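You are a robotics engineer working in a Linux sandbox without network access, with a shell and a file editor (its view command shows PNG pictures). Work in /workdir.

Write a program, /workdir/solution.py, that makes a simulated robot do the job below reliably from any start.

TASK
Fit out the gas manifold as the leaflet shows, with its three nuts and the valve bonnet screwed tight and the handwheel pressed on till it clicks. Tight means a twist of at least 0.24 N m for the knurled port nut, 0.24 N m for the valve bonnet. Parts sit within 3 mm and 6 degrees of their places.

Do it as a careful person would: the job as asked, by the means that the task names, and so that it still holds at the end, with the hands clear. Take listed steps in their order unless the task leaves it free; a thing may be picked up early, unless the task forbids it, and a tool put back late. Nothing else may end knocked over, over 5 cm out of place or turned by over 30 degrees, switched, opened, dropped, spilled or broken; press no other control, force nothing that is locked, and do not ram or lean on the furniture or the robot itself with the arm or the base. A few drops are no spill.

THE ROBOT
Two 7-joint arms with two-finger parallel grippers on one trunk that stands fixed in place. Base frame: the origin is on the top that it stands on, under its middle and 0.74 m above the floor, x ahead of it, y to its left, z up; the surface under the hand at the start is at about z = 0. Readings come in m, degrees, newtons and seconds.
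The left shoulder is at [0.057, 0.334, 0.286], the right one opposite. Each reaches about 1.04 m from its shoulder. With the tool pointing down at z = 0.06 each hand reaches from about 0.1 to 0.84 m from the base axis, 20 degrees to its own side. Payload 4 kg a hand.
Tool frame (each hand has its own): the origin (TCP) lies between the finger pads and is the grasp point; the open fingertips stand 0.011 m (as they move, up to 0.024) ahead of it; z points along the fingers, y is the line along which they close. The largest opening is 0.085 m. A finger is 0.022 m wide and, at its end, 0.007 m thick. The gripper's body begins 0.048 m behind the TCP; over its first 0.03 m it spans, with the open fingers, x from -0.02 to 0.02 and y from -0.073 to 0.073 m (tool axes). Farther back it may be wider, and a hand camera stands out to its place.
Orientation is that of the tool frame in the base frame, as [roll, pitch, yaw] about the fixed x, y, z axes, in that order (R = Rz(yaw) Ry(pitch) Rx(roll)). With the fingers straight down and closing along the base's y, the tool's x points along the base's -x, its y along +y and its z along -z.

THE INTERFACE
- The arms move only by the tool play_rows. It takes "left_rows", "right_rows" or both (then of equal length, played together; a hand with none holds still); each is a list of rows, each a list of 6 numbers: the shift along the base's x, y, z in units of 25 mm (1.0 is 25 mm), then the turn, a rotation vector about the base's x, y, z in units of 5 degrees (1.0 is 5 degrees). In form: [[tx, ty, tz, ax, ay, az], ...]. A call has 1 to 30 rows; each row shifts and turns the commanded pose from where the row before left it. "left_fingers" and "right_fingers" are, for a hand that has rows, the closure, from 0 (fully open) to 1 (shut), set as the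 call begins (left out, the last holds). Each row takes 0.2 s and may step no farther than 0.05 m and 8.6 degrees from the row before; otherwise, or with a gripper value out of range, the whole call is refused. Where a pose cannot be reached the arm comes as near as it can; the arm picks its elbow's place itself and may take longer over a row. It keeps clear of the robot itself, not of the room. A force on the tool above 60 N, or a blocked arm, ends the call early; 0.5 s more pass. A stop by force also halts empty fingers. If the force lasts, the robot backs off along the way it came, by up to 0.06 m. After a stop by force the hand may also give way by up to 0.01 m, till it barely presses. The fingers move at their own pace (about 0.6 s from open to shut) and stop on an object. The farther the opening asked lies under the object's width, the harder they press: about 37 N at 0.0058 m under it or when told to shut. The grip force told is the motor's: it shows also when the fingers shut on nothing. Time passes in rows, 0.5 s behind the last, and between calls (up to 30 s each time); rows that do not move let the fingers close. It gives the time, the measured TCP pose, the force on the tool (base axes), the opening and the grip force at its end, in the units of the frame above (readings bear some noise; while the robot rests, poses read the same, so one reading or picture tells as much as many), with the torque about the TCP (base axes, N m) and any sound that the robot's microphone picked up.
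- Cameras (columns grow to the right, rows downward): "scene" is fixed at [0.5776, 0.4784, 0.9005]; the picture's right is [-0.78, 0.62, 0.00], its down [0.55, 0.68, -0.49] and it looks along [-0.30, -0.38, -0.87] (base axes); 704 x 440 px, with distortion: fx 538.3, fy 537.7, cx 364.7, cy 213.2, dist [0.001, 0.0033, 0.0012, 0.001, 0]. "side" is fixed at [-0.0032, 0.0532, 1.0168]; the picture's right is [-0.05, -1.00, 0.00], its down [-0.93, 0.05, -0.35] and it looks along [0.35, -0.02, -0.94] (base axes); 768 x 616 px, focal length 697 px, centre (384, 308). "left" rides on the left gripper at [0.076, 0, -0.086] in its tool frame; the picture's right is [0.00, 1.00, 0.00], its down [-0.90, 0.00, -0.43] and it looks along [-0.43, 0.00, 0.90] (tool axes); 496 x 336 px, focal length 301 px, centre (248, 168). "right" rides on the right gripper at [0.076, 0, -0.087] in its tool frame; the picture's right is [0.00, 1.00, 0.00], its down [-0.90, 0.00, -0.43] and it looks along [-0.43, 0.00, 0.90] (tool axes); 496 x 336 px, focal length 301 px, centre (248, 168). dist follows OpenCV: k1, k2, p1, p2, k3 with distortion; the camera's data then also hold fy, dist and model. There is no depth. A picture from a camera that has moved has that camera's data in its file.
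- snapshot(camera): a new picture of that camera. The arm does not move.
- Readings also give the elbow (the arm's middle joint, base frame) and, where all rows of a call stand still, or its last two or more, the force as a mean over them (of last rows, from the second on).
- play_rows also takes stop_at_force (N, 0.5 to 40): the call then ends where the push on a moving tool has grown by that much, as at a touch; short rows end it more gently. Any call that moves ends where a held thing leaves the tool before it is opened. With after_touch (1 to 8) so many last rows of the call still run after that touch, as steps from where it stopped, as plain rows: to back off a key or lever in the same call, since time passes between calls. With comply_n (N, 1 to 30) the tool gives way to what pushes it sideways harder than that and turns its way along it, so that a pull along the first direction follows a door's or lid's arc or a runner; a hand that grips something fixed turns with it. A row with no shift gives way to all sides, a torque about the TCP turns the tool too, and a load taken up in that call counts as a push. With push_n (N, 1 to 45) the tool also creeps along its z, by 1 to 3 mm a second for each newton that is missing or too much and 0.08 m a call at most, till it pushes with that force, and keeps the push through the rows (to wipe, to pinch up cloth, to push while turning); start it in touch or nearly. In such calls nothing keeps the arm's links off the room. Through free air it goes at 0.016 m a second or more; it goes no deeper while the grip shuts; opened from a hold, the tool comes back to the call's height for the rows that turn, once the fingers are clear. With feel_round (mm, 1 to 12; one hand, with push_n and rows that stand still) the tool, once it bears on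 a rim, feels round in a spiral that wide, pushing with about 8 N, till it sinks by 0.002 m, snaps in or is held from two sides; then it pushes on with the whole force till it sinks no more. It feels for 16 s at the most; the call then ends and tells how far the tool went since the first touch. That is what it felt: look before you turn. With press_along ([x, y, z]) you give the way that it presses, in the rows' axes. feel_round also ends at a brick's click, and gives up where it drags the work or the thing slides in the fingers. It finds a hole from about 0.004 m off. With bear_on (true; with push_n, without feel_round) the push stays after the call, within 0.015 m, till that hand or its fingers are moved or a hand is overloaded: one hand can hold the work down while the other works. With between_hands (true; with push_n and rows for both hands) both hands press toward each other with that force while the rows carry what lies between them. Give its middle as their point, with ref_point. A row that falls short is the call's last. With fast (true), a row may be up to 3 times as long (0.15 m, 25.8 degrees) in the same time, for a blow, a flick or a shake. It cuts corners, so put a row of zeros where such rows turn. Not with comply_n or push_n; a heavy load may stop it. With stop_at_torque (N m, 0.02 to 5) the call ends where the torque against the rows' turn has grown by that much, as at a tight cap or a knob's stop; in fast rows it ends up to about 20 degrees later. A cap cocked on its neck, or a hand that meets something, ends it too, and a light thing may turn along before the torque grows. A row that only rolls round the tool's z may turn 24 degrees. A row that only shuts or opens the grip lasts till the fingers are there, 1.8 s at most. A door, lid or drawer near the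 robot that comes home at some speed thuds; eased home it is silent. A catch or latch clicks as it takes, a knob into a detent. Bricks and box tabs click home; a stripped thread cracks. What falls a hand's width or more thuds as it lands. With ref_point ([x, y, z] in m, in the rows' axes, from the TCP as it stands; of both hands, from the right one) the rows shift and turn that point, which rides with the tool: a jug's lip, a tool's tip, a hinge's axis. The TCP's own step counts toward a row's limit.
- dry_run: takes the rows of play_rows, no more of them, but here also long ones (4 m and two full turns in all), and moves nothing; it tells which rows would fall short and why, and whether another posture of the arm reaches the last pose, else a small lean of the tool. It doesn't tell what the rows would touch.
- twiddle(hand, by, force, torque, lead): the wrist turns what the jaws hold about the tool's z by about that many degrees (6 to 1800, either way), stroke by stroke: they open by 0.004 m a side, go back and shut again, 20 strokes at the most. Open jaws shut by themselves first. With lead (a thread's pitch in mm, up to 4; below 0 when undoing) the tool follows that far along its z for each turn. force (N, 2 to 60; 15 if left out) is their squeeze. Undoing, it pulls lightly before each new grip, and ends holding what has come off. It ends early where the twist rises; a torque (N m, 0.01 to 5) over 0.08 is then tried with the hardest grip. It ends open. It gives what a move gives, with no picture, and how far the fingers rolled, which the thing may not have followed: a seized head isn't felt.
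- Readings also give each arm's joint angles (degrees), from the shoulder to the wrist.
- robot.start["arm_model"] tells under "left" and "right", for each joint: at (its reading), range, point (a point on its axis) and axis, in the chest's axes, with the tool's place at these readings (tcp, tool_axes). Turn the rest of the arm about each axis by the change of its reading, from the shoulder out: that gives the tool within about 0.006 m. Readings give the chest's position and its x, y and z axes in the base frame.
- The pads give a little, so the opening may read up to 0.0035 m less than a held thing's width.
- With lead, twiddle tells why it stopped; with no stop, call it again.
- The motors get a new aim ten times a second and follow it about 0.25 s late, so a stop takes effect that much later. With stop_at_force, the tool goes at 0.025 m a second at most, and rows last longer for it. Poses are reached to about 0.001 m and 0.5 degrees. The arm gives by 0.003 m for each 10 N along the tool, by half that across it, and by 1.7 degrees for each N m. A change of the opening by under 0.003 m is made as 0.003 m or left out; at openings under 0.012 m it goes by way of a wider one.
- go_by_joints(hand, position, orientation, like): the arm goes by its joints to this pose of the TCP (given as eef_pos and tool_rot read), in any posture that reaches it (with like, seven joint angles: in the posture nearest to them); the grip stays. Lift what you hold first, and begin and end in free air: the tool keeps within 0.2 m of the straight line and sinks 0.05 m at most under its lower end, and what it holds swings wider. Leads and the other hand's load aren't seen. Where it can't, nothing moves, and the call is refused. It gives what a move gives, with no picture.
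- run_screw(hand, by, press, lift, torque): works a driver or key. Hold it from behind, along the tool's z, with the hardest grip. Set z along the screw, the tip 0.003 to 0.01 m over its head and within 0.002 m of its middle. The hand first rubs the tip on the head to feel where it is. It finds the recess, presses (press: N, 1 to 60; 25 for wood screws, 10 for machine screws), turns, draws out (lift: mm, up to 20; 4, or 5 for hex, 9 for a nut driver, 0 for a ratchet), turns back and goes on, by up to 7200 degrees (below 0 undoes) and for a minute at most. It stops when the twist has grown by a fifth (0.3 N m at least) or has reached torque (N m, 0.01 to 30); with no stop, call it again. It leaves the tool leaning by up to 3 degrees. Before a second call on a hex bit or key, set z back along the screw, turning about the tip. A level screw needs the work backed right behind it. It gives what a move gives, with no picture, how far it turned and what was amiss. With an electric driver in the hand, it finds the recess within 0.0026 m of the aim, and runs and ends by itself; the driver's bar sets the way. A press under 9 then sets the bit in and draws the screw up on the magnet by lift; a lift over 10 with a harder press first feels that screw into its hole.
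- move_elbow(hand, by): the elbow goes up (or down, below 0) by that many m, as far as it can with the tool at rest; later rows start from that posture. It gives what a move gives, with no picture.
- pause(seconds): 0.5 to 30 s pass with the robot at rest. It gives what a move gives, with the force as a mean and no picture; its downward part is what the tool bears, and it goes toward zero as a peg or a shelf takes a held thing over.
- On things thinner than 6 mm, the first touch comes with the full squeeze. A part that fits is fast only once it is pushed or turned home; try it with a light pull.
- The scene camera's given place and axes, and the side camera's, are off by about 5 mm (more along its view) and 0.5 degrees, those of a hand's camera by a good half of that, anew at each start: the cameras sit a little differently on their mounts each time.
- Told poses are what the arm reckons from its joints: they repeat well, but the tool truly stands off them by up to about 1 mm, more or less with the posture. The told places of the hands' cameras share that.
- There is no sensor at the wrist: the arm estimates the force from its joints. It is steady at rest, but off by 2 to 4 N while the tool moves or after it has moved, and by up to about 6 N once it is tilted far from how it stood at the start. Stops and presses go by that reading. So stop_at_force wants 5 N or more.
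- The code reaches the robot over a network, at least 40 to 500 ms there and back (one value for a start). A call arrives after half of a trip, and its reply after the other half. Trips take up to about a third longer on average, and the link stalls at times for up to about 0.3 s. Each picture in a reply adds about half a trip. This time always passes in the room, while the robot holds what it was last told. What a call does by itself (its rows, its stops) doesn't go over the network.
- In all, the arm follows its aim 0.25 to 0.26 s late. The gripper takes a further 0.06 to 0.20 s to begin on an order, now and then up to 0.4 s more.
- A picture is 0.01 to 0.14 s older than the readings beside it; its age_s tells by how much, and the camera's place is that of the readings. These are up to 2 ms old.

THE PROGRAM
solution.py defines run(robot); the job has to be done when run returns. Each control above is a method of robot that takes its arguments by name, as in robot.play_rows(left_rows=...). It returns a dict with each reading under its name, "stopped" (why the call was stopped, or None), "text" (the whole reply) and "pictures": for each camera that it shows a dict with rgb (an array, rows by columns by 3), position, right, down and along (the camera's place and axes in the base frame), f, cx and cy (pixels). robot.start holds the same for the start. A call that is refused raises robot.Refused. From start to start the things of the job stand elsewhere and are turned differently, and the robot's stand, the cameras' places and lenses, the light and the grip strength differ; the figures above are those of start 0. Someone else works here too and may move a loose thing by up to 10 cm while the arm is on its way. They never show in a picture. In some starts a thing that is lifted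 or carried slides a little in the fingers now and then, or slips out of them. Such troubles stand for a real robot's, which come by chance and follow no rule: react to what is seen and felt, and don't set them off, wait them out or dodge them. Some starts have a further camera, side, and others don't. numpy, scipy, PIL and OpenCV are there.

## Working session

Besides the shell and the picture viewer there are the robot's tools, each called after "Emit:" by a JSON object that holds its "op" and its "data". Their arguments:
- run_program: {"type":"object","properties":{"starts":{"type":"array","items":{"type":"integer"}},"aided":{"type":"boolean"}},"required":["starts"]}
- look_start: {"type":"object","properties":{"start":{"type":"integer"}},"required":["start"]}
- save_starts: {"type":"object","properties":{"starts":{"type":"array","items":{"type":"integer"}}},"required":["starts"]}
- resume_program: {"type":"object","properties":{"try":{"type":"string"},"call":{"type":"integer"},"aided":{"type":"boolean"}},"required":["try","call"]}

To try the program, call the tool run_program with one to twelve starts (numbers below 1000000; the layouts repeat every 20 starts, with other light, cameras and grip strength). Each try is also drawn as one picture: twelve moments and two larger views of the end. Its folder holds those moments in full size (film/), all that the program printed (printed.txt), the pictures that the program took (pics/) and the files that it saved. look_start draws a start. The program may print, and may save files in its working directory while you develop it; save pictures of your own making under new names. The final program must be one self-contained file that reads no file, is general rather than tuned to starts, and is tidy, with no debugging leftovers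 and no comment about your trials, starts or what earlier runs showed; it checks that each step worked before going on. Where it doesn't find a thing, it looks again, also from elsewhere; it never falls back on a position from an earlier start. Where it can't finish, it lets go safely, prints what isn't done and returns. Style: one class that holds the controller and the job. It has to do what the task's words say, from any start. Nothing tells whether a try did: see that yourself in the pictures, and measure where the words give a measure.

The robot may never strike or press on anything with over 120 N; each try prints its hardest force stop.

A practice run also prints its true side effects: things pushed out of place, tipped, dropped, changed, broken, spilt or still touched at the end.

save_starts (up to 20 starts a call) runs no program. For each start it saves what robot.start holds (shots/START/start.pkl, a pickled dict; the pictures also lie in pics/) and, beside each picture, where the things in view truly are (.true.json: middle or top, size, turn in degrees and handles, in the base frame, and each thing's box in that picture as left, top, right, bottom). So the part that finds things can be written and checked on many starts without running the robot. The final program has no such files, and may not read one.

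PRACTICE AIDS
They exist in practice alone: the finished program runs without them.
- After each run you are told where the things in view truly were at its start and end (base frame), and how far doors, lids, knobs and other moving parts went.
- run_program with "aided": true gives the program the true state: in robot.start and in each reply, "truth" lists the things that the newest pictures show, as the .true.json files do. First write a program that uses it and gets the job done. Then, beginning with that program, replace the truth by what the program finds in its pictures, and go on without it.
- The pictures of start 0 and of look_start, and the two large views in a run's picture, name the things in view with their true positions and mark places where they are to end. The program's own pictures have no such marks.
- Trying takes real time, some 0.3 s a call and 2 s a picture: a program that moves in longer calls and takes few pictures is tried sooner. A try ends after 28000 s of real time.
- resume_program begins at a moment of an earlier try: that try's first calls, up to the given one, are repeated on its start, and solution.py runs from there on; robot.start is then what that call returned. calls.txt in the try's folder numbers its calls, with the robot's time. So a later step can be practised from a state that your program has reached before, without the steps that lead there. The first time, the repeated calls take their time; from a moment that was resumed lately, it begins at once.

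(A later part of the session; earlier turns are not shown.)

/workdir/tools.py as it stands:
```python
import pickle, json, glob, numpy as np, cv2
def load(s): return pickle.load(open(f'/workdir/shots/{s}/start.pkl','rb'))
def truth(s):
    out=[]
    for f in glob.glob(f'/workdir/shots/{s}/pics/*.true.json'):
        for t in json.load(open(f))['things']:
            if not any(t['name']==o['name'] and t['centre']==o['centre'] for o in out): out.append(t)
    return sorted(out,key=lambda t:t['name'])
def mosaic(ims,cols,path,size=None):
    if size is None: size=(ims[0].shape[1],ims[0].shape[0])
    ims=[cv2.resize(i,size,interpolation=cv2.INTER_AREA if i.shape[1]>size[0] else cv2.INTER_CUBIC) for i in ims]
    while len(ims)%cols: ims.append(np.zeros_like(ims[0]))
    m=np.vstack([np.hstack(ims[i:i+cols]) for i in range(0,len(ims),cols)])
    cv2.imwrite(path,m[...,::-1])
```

View /workdir/tmp/a.png

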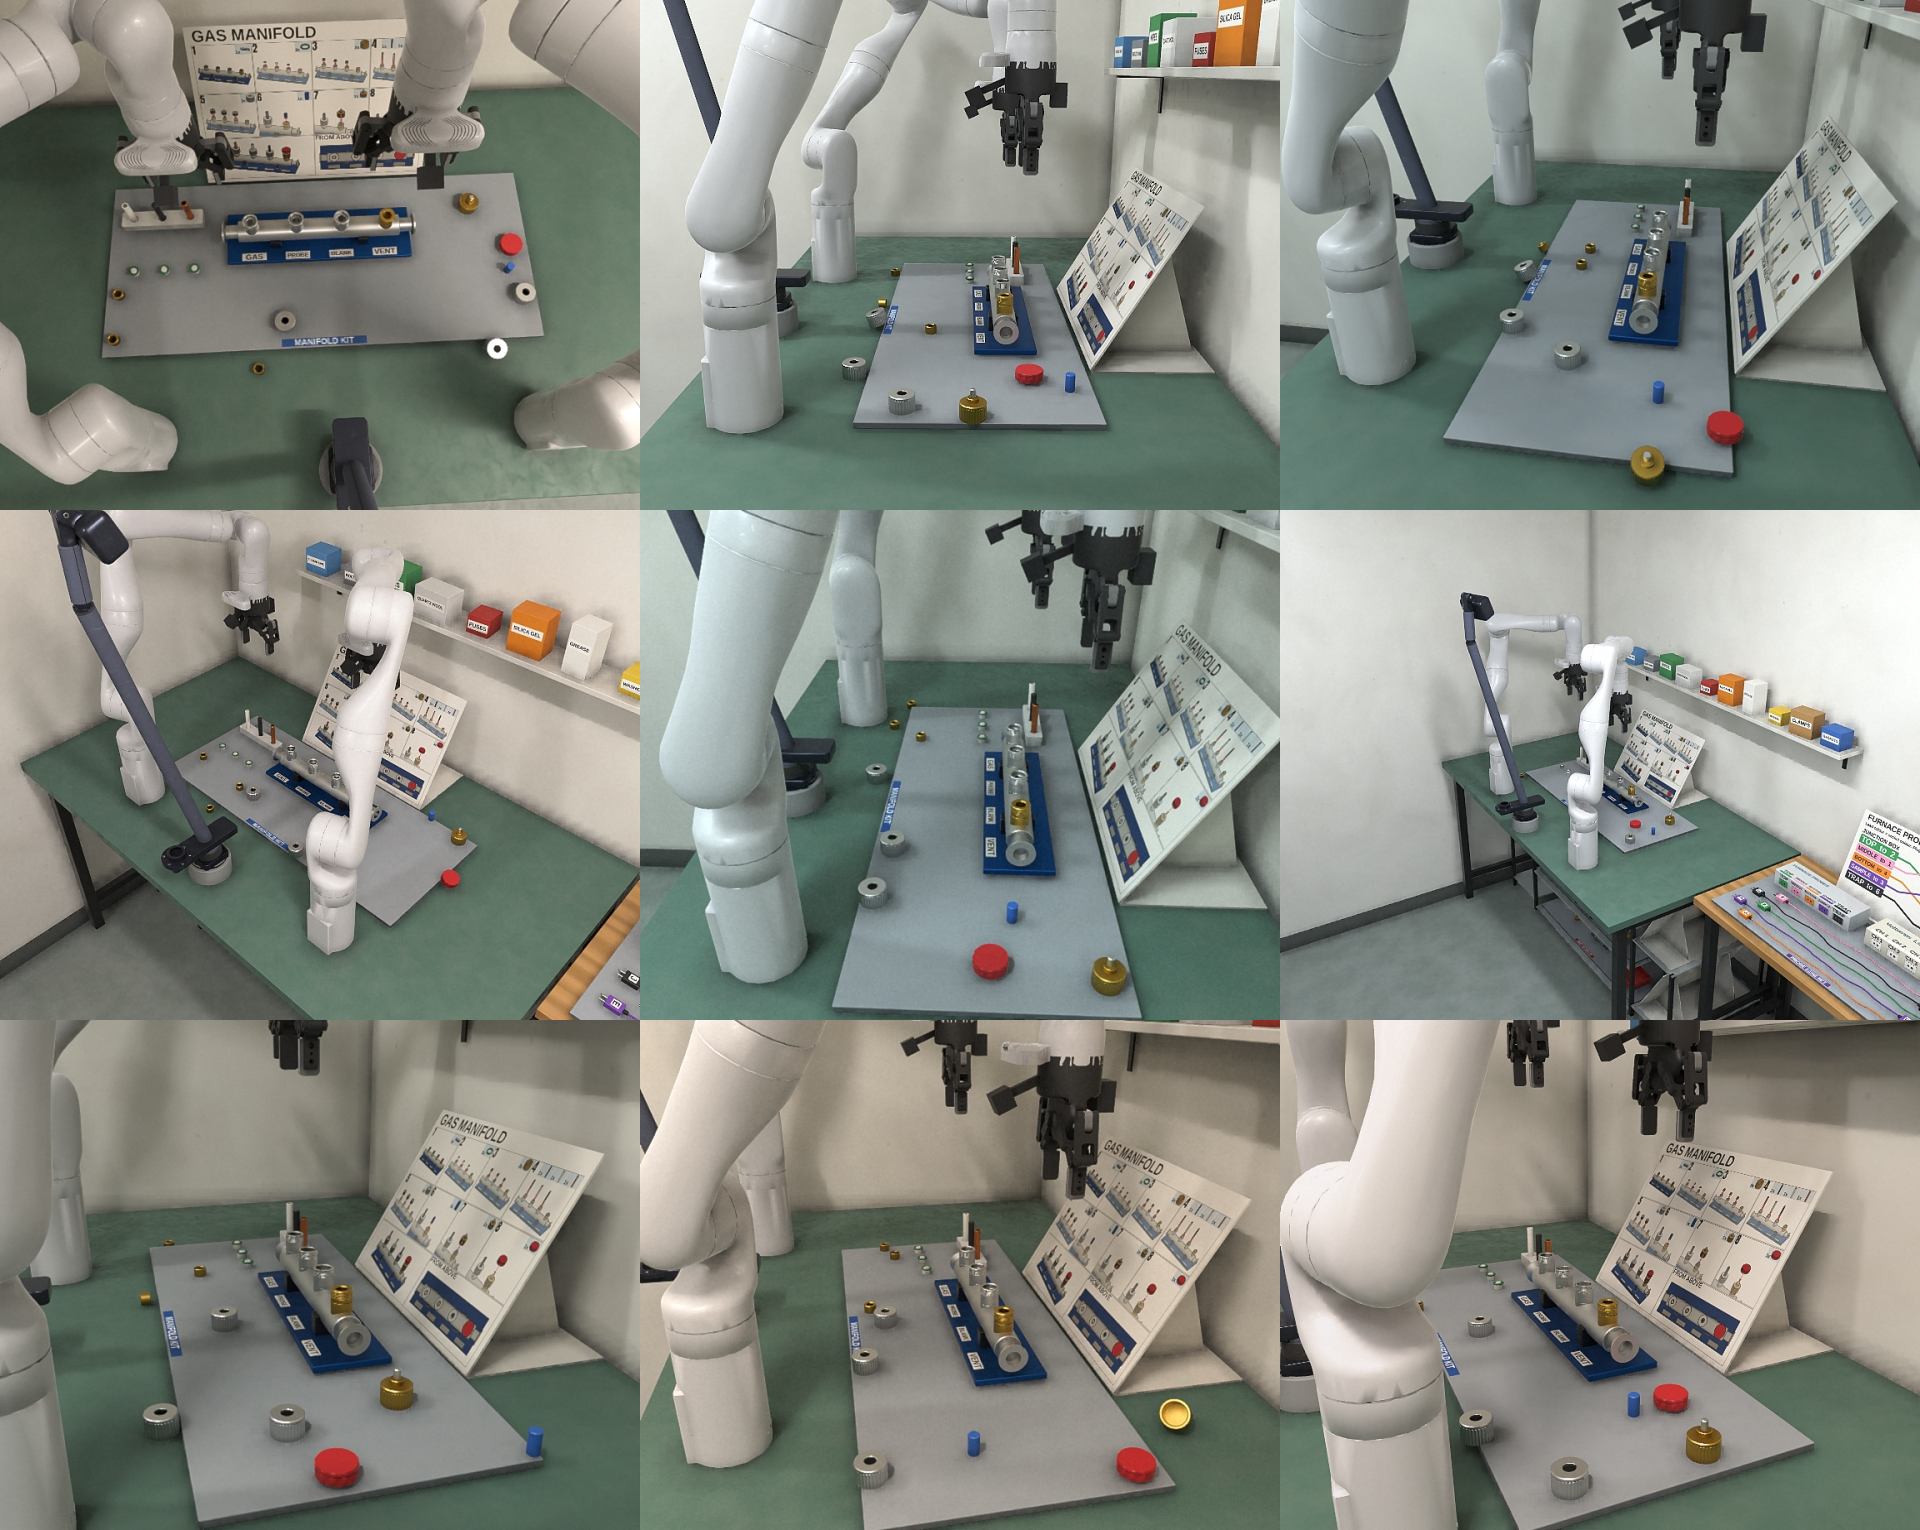

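View /workdir/tmp/b.png

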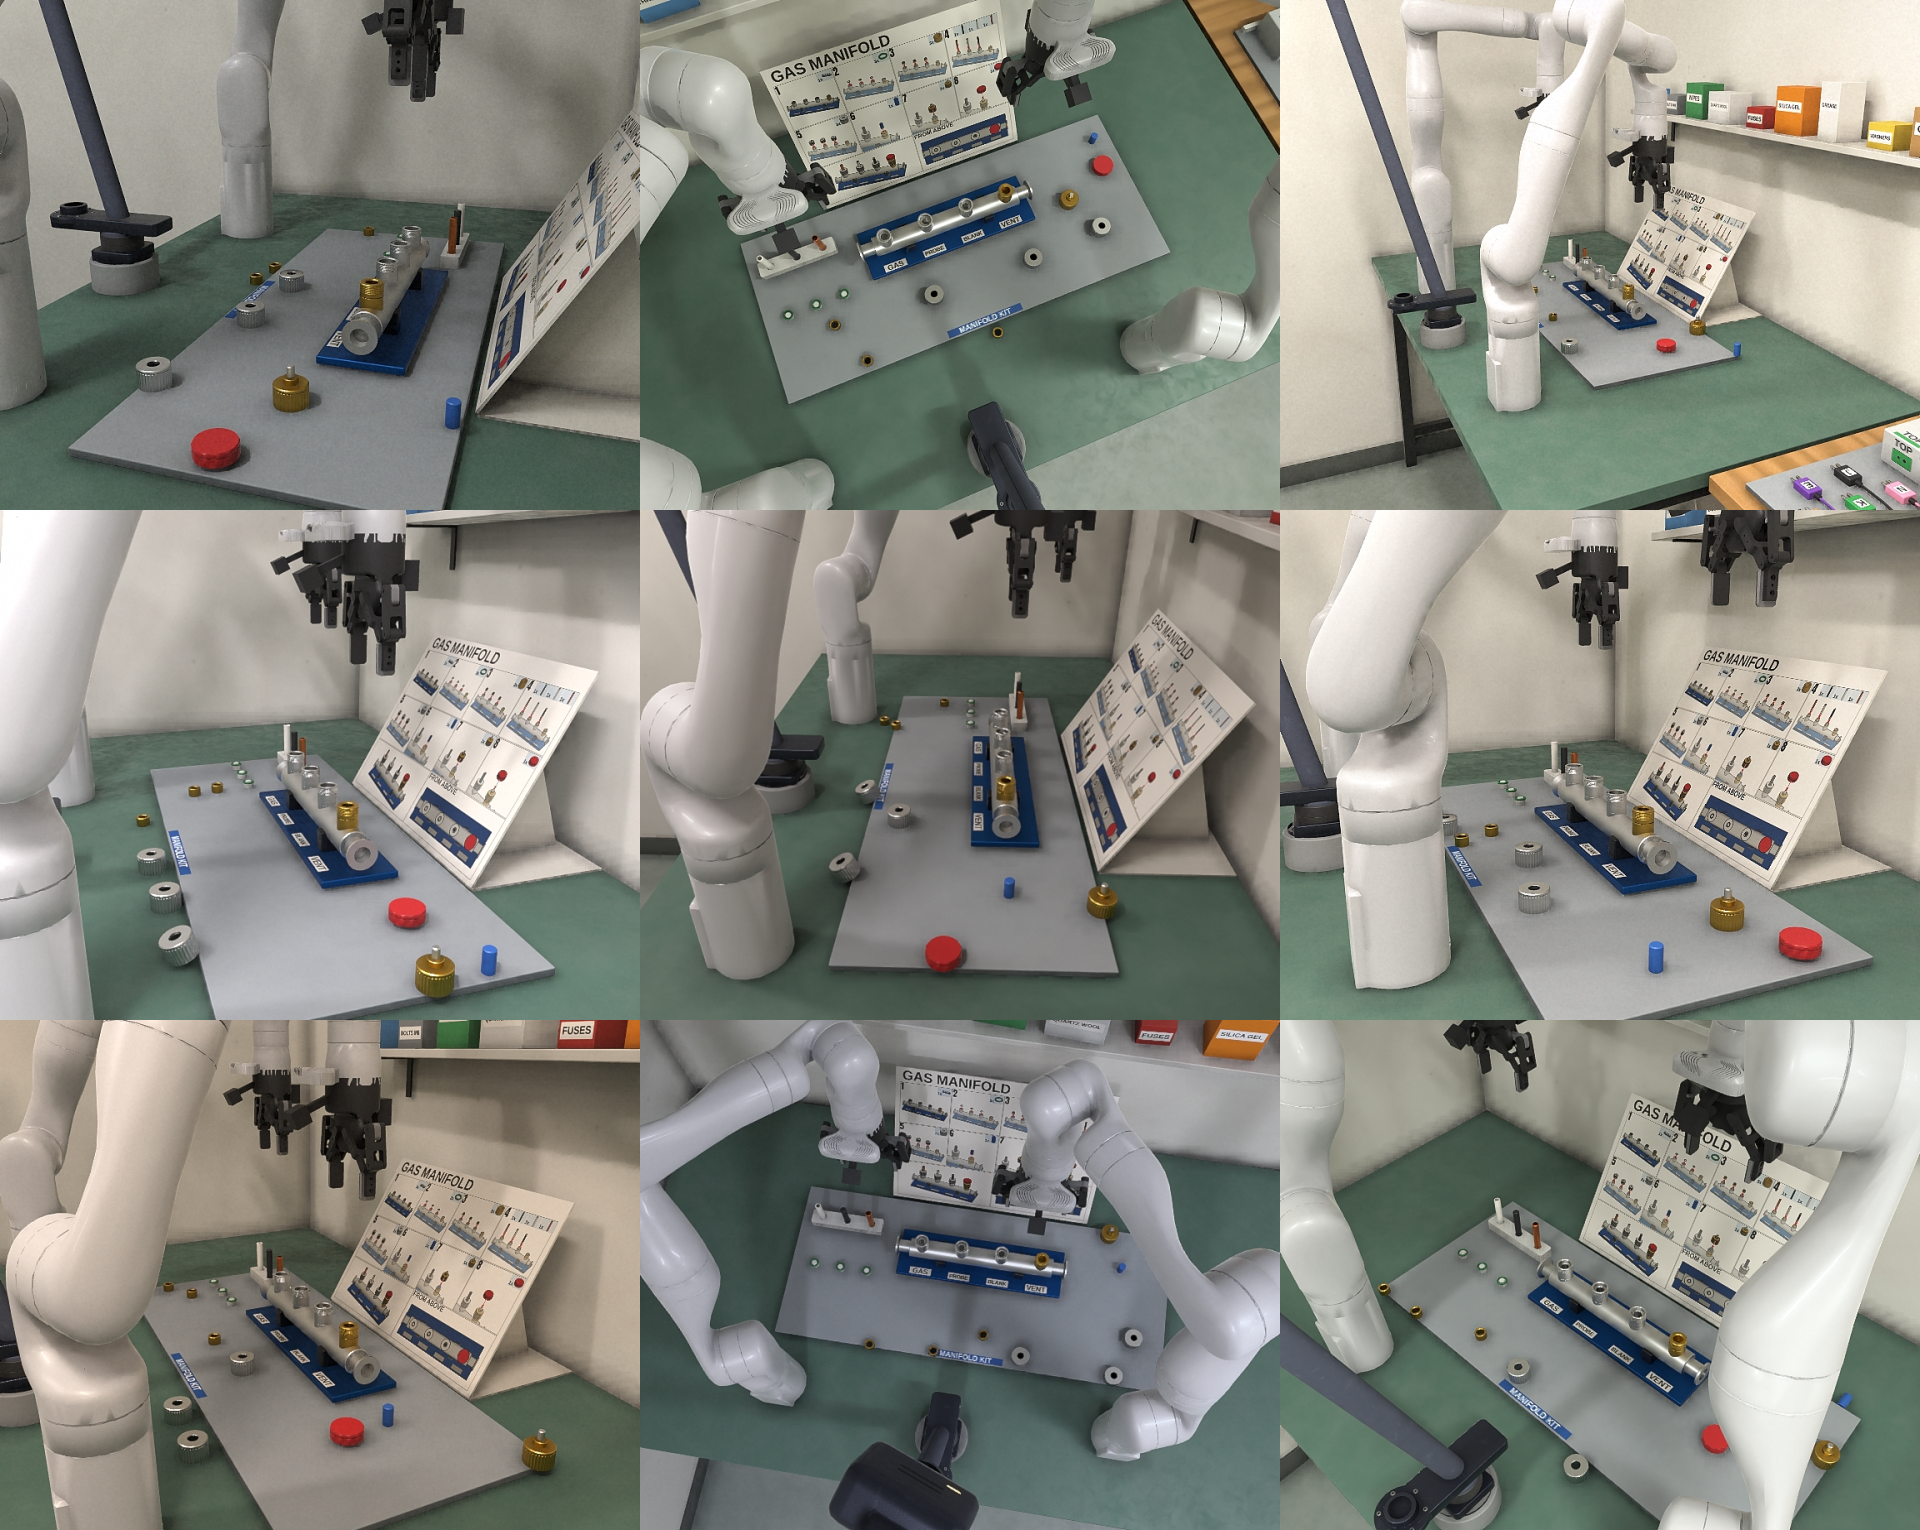

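Emit:
{"op": "look_start", "data": {"start": 7}}

```text
time: 0.0
left_eef_pos: [0.4278, 0.1673, 0.3164]
left_tool_rot: [180.0, 0.0, -180.0]
left_wrist_force: [0.0, 0.0, 0.0]
left_torque: [0.0, 0.0, 0.0]
left_opening: 0.0851
left_grip_force: 0.1
left_joint angles: [-5.6, 17.2, -39.4, 88.6, 11.0, 78.2, 145.2]
left_elbow: [0.1791, 0.3489, 0.6891]
right_eef_pos: [0.4811, -0.2531, 0.2805]
right_tool_rot: [180.0, 0.1, -180.0]
right_wrist_force: [0.0, 0.0, 0.0]
right_torque: [0.0, 0.0, 0.0]
right_opening: 0.0851
right_grip_force: 0.0
right_joint angles: [-32.0, 33.2, -69.5, 88.7, 31.4, 80.0, 140.0]
right_elbow: [0.246, -0.457, 0.6409]
chest position: [-0.0002, -0.0001, 0.2859]
chest axes: [[1.0, 0.0004, 0.0], [-0.0004, 1.0, 0.0], [0.0, 0.0, 1.0]]
pictures: runs/002_start7/pics/000_scene.png, runs/002_start7/pics/000_right.png, runs/002_start7/pics/000_left.png, runs/002_start7/pics/000_side.png
```

```bash
cd /workdir; cat > explore_lib.py <<'EOF'
import numpy as np, pickle
from scipy.spatial.transform import Rotation as Rot
DOWN=np.diag([-1.,1,-1])
def rz(d): return Rot.from_euler('z',d,degrees=True).as_matrix()
def ry(d): return Rot.from_euler('y',d,degrees=True).as_matrix()
def rx(d): return Rot.from_euler('x',d,degrees=True).as_matrix()
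class X:
    def __init__(s,robot):
        s.r=robot; s.last=robot.start; s.n=0
    def pos(s,h): return np.array(s.last[h+'_eef_pos'])
    def rot(s,h): return Rot.from_euler('xyz',s.last[h+'_tool_rot'],degrees=True).as_matrix()
    def show(s,h,tag=''):
        l=s.last
        print(tag,'t',l['time'],l[h+'_eef_pos'],l[h+'_tool_rot'],'F',l[h+'_wrist_force'],'T',l[h+'_torque'],'op',l[h+'_opening'],l[h+'_grip_force'],'J',l[h+'_joint angles'],'stop',l['stopped'],list(l.get('pictures',{})))
    def move(s,h,p=None,R=None,f=None,step=0.03,deg=7,hold=0,**kw):
        p=s.pos(h) if p is None else np.array(p,float)
        d=p-s.pos(h); w=np.zeros(3) if R is None else Rot.from_matrix(R@s.rot(h).T).as_rotvec(degrees=True)
        n=int(max(1,np.ceil(np.linalg.norm(d)/step),np.ceil(np.linalg.norm(w)/deg)))
        row=[float(v) for v in np.r_[d/n/0.025,w/n/5]]
        rows=[row]*n+[[0]*6]*hold
        while rows:
            a={h+'_rows':rows[:30]}; rows=rows[30:]
            if f is not None: a[h+'_fingers']=f
            s.last=s.r.play_rows(**a,**kw)
            if s.last['stopped']: break
        s.show(h,'move')
        return s.last
    def grip(s,h,op):
        s.last=s.r.play_rows(**{h+'_rows':[[0]*6],h+'_fingers':float(np.clip(1-op/0.085,0,1))}); s.show(h,'grip')
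    def snap(s,c,name=None):
        r=s.r.snapshot(camera=c); p=r['pictures'][c]
        pickle.dump((p,{k:v for k,v in r.items() if k!='pictures'}),open(f'{name or s.n}.pkl','wb')); s.n+=1
        return p
EOF
cat explore_lib.py > solution.py; cat >> solution.py <<'EOF'
def run(robot):
    x=X(robot)
    print(robot.start.get('truth'))
    x.move('left',[0.40,0.40,0.30],DOWN)
    print(x.last['text'])
    R=ry(-25)@DOWN
    for i,(px,pz) in enumerate([(0.56,0.28),(0.50,0.19)]):
        for j,py in enumerate([-0.08,0.03,0.14] if i==0 else [0.14,0.03,-0.08]):
            x.move('right',[px,py,pz],R)
            x.snap('right',f'leaf{i}{j}')
    x.move('right',[0.40,-0.08,0.2],DOWN)
    for j,py in enumerate([-0.09,-0.01,0.07,0.15]):
        x.move('right',[0.43,py,0.14],DOWN); x.snap('right',f'port{j}')
    x.move('right',[0.35,-0.2,0.2],DOWN)
    x.move('right',[0.345,-0.315,0.08],DOWN); x.snap('right','pop')
    x.move('right',[0.465,-0.257,0.09],DOWN); x.snap('right','bon')
    x.move('right',[0.281,-0.332,0.08],DOWN); x.snap('right','nut')
    x.move('left',[0.36,0.315,0.15],DOWN); x.snap('left','ring0')
    x.move('left',[0.36,0.315,0.06],DOWN); x.snap('left','ring1')
    x.move('left',[0.317,0.395,0.06],DOWN); x.snap('left','fer')
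    x.move('left',[0.4,0.32,0.14],DOWN); x.snap('left','tubes')
    for op in [0.06,0.04,0.02,0.01,0.0]:
        x.grip('left',op); x.snap('left',f'grip{int(op*1000)}')
    print(x.last['text'])
EOF
```

```text
(no output)
```

Emit:
{"op": "run_program", "data": {"starts": [0], "aided": true}}

```text
start 0: the program ran to its end; ended at 38 s after 47 calls; force stops 0; side effects: none; picture: runs/003_start0/film.png
truly, at the start (base frame, m): seal ring middle [0.36, 0.37, 0.021], turned -90.0 degrees; brass ferrule middle [0.234, 0.398, 0.017], turned 16.0 degrees; copper inlet pipe middle [0.46, 0.268, 0.049], turned -90.0 degrees; seal ring middle [0.36, 0.315, 0.021], turned -90.0 degrees; brass ferrule middle [0.317, 0.395, 0.017], turned -88.0 degrees; ceramic probe tube middle [0.46, 0.372, 0.049], turned -90.0 degrees; seal ring middle [0.36, 0.26, 0.021], turned -90.0 degrees; brass ferrule middle [0.172, 0.146, 0.007], turned 53.0 degrees; blanking rod middle [0.46, 0.32, 0.049], turned -90.0 degrees; valve poppet middle [0.331, -0.313, 0.024], turned -156.0 degrees; knurled port nut middle [0.186, -0.267, 0.017], turned -131.0 degrees; knurled port nut middle [0.25, 0.097, 0.022], turned 75.0 degrees; knurled port nut middle [0.281, -0.332, 0.022], turned -139.0 degrees; valve bonnet middle [0.465, -0.257, 0.031], turned -144.0 degrees; valve handwheel middle [0.378, -0.325, 0.019], turned 12.0 degrees; gas manifold middle [0.415, 0.03, 0.054], turned -90.0 degrees
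truly, at the end (base frame, m): seal ring middle [0.36, 0.37, 0.021], turned -90.0 degrees; brass ferrule middle [0.234, 0.398, 0.017], turned 16.0 degrees; copper inlet pipe middle [0.46, 0.268, 0.049], turned -90.0 degrees; seal ring middle [0.36, 0.315, 0.021], turned -90.0 degrees; brass ferrule middle [0.317, 0.395, 0.017], turned -88.0 degrees; ceramic probe tube middle [0.46, 0.372, 0.049], turned -90.0 degrees; seal ring middle [0.36, 0.26, 0.021], turned -90.0 degrees; brass ferrule middle [0.172, 0.146, 0.007], turned 53.0 degrees; blanking rod middle [0.46, 0.32, 0.049], turned -90.0 degrees; valve poppet middle [0.331, -0.313, 0.024], turned -156.0 degrees; knurled port nut middle [0.186, -0.267, 0.017], turned -131.0 degrees; knurled port nut middle [0.25, 0.097, 0.022], turned 75.0 degrees; knurled port nut middle [0.281, -0.332, 0.022], turned -139.0 degrees; valve bonnet middle [0.465, -0.257, 0.031], turned -144.0 degrees; valve handwheel middle [0.378, -0.325, 0.019], turned 12.0 degrees; gas manifold middle [0.415, 0.03, 0.054], turned -90.0 degrees
09] op 0.085 0.1 J [-21.4, 19.1, -25.1, 144.4, 24.7, 19.6, 154.2] stop None []
move t 28.5 [0.3598, 0.3142, 0.1499] [179.9, 0.1, 179.9] F [-0.3, 1.5, -1.1] T [-0.25, 0.05, 0.15] op 0.085 0.1 J [-49.3, 30.2, -71.2, 124.6, 37.7, 51.4, 135.2] stop None []
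move t 29.7 [0.3606, 0.3151, 0.0598] [-179.8, -0.4, 179.9] F [-1.2, 2.4, -1.0] T [-0.42, -0.12, 0.14] op 0.085 0.0 J [-35.3, 39.2, -53.1, 130.7, 55.3, 37.6, 120.4] stop None []
move t 31.1 [0.3169, 0.3962, 0.06] [-180.0, 0.2, -179.7] F [-0.3, 2.1, -1.0] T [-0.16, 0.07, -0.01] op 0.085 0.0 J [-53.5, 36.2, -53.3, 137.5, 59.1, 33.4, 131.6] stop None []
move t 32.8 [0.3999, 0.3192, 0.1402] [-179.9, 0.0, 180.0] F [-1.4, 2.5, -1.0] T [-0.51, -0.25, 0.22] op 0.085 0.0 J [-44.1, 34.4, -65.3, 118.7, 39.9, 52.8, 136.4] stop None []
grip t 33.8 [0.3999, 0.3192, 0.1399] [-179.8, 0.0, 179.9] F [-1.5, 2.6, -0.7] T [-0.54, -0.23, 0.22] op 0.0605 0.0 J [-44.1, 34.4, -65.3, 118.8, 40.0, 52.7, 136.4] stop None []
grip t 34.8 [0.3999, 0.3192, 0.1399] [-179.8, 0.0, 179.9] F [-1.5, 2.6, -0.7] T [-0.54, -0.23, 0.23] op 0.0406 0.0 J [-44.1, 34.4, -65.3, 118.8, 40.0, 52.7, 136.4] stop None []
grip t 35.8 [0.3998, 0.3192, 0.1398] [-179.8, 0.0, 180.0] F [-1.7, 2.5, -0.6] T [-0.53, -0.26, 0.22] op 0.0203 0.0 J [-44.1, 34.4, -65.3, 118.8, 40.0, 52.7, 136.4] stop None []
grip t 36.9 [0.3998, 0.3192, 0.1398] [-179.8, 0.0, 180.0] F [-1.5, 2.5, -0.6] T [-0.52, -0.23, 0.22] op 0.0105 0.1 J [-44.1, 34.4, -65.3, 118.8, 40.0, 52.7, 136.4] stop None []
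grip t 37.9 [0.3998, 0.3192, 0.1398] [-179.8, 0.0, 180.0] F [-1.6, 2.5, -0.6] T [-0.53, -0.25, 0.22] op 0.0 27.0 J [-44.1, 34.4, -65.3, 118.8, 40.0, 52.7, 136.4] stop None []
time: 37.9
left_eef_pos: [0.3998, 0.3192, 0.1398]
left_tool_rot: [-179.8, 0.0, 180.0]
left_wrist_force: [-1.6, 2.5, -0.6]
left_mean force: [-1.63, 2.57, -0.72]
left_torque: [-0.53, -0.25, 0.22]
left_opening: 0.0
left_grip_force: 27.0
left_joint angles: [-44.1, 34.4, -65.3, 118.8, 40.0, 52.7, 136.4]
left_elbow: [0.221, 0.4989, 0.636]
right_eef_pos: [0.2809, -0.3328, 0.0798]
right_tool_rot: [-180.0, 0.2, -179.9]
right_wrist_force: [-0.2, 0.2, 0.1]
right_mean force: [-0.19, 0.27, 0.21]
right_torque: [0.0, -0.07, 0.05]
right_opening: 0.085
right_grip_force: 0.1
right_joint angles: [-21.4, 19.1, -25.1, 144.4, 24.7, 19.6, 154.3]
right_elbow: [0.1839, -0.385, 0.684]
left joints allow a turn about the tool's z of: [80.0, -360.0]
chest position: [0.0001, 0.0001, 0.2858]
chest axes: [[1.0, 0.0, 0.0], [0.0, 1.0, 0.0], [0.0, 0.0, 1.0]]
```

```bash
cd /workdir; ls runs/003_start0 | tr '\n' ' '; cat runs/003_start0/printed.txt | cut -c1-190 | sed -n 2,36p; python3 -c "
from tools import *
import glob
def L(n): return pickle.load(open(glob.glob(f'runs/003_start0/**/{n}.pkl',recursive=True)[0],'rb'))[0]['rgb']
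mosaic([L(f'leaf{i}{j}')[::-1,::-1] for i in range(2) for j in range(3)],2,'tmp/a.png',(992,672))
mosaic([L(n) for n in 'port0 port1 port3 pop bon nut ring0 ring1 fer tubes grip20 grip0'.split()],3,'tmp/b.png',(660,447))
"
```

```text
bon.pkl calls.txt fer.pkl film film.png grip0.pkl grip10.pkl grip20.pkl grip40.pkl grip60.pkl leaf00.pkl leaf01.pkl leaf02.pkl leaf10.pkl leaf11.pkl leaf12.pkl nut.pkl pics pop.pkl port0.pkl port1.pkl port2.pkl port3.pkl printed.txt ring0.pkl ring1.pkl solution.py tubes.pkl move t 1.9 [0.4002, 0.4002, 0.3003] [179.8, 0.0, 180.0] F [1.2, 1.6, 1.0] T [-0.12, 0.18, 0.22] op 0.085 0.0 J [-70.8, 27.4, -86.1, 99.5, 28.0, 79.8, 159.9] stop None []
time: 1.9
left_eef_pos: [0.4002, 0.4002, 0.3003]
left_tool_rot: [179.8, 0.0, 180.0]
left_wrist_force: [1.2, 1.6, 1.0]
left_torque: [-0.12, 0.18, 0.22]
left_opening: 0.085
left_grip_force: 0.0
left_joint angles: [-70.8, 27.4, -86.1, 99.5, 28.0, 79.8, 159.9]
left_elbow: [0.1109, 0.5108, 0.662]
right_eef_pos: [0.3672, -0.0822, 0.3741]
right_tool_rot: [-180.0, 0.0, 180.0]
right_wrist_force: [0.2, 0.1, 0.2]
right_torque: [-0.03, 0.02, 0.01]
right_opening: 0.085
right_grip_force: 0.0
right_joint angles: [25.1, 12.0, -17.5, 81.2, 3.6, 87.3, 137.6]
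right_elbow: [0.14, -0.2991, 0.6981]
left joints allow a turn about the tool's z of: [50.0, -360.0]
chest position: [0.0001, 0.0001, 0.2858]
chest axes: [[1.0, 0.0001, 0.0], [-0.0001, 1.0, 0.0], [0.0, 0.0, 1.0]]
move t 4.1 [0.5602, -0.0793, 0.2798] [180.0, 24.6, -179.8] F [-1.2, 0.7, 0.9] T [-0.25, -0.04, -0.08] op 0.085 0.0 J [25.3, 22.4, -12.2, 89.5, 24.4, 50.5, 131.7] stop None []
move t 5.6 [0.5602, 0.0297, 0.2795] [-179.9, 25.2, 180.0] F [-0.6, -0.1, 0.4] T [-0.17, 0.07, -0.17] op 0.085 0.1 J [38.4, 31.0, -9.9, 75.7, 27.3, 58.4, 122.5] stop None []
move t 7.2 [0.5599, 0.1398, 0.2805] [-180.0, 25.2, 179.9] F [-0.5, -0.6, 0.0] T [-0.05, -0.02, 0.16] op 0.085 0.1 J [47.7, 43.1, -9.8, 53.5, 28.7, 70.4, 119.3] stop None []
move t 8.6 [0.5005, 0.1403, 0.1902] [-180.0, 25.4, 179.8] F [-0.2, 0.0, 1.4] T [-0.28, 0.14, -0.04] op 0.085 0.2 J [52.5, 41.6, -7.8, 73.5, 32.8, 55.4, 105.4] stop None []
move t 10.0 [0.4997, 0.0298, 0.1902] [180.0, 24.7, -180.0] F [0.1, 0.4, 0.5] T [-0.22, 0.23, -0.28] op 0.085 0.0 J [44.4, 31.0, -7.0, 93.2, 33.0, 44.1, 108.4] stop None []
move t 11.5 [0.4996, -0.0799, 0.1893] [179.9, 24.8, 180.0] F [0.0, 1.7, 0.2] T [-0.3, 0.18, -0.1] op 0.085 0.0 J [32.9, 22.6, -7.6, 108.2, 33.7, 34.2, 114.9] stop None []
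move t 12.9 [0.3998, -0.0803, 0.2008] [180.0, 0.4, -179.7] F [0.3, 0.1, 0.8] T [-0.03, 0.19, 0.02] op 0.085 0.1 J [22.3, 22.9, -19.3, 100.2, 9.0, 58.1, 135.4] stop None []
move t 14.1 [0.4309, -0.0894, 0.1389] [179.8, -0.4, 179.7] F [-0.4, 0.5, 0.1] T [-0.28, -0.23, 0.09] op 0.085 0.1 J [20.3, 30.7, -17.9, 101.0, 11.3, 50.3, 136.6] stop None []
move t 15.3 [0.4299, -0.0102, 0.1403] [-179.7, 0.1, -179.8] F [-1.4, -1.4, 1.2] T [0.24, -0.29, -0.15] op 0.085 0.0 J [29.6, 35.6, -17.9, 91.4, 13.0, 55.2, 128.4] stop None []
move t 16.6 [0.4295, 0.0706, 0.1395] [179.9, -0.1, 179.8] F [-2.9, -0.9, 0.3] T [0.03, -0.51, 0.03] op 0.085 0.0 J [37.9, 41.8, -16.6, 79.1, 12.4, 60.9, 123.3] stop None []
move t 17.9 [0.4301, 0.1496, 0.1402] [-179.9, -0.1, 179.9] F [-1.6, -1.7, 0.9] T [0.29, -0.3, 0.09] op 0.085 0.1 J [44.8, 49.7, -16.3, 62.7, 13.2, 69.5, 119.6] stop None []
move t 21.1 [0.3496, -0.2004, 0.2001] [179.7, 0.1, 180.0] F [-0.4, 0.1, 0.4] T [0.02, -0.12, 0.16] op 0.085 0.1 J [6.6, 10.2, -19.7, 117.9, 4.0, 52.3, 151.5] stop None []
move t 22.8 [0.3451, -0.3154, 0.0802] [179.9, 0.2, -180.0] F [-0.1, -0.2, 2.2] T [-0.3, 0.01, -0.04] op 0.085 0.0 J [-11.3, 23.1, -17.6, 133.6, 16.1, 24.9, 160.4] stop None []
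move t 24.4 [0.4652, -0.256, 0.0905] [-179.5, -0.3, 180.0] F [-1.3, -2.0, 0.2] T [0.19, -0.26, 0.02] op 0.085 0.0 J [-4.4, 33.3, -21.2, 109.6, 18.4, 40.8, 152.3] stop None []
```

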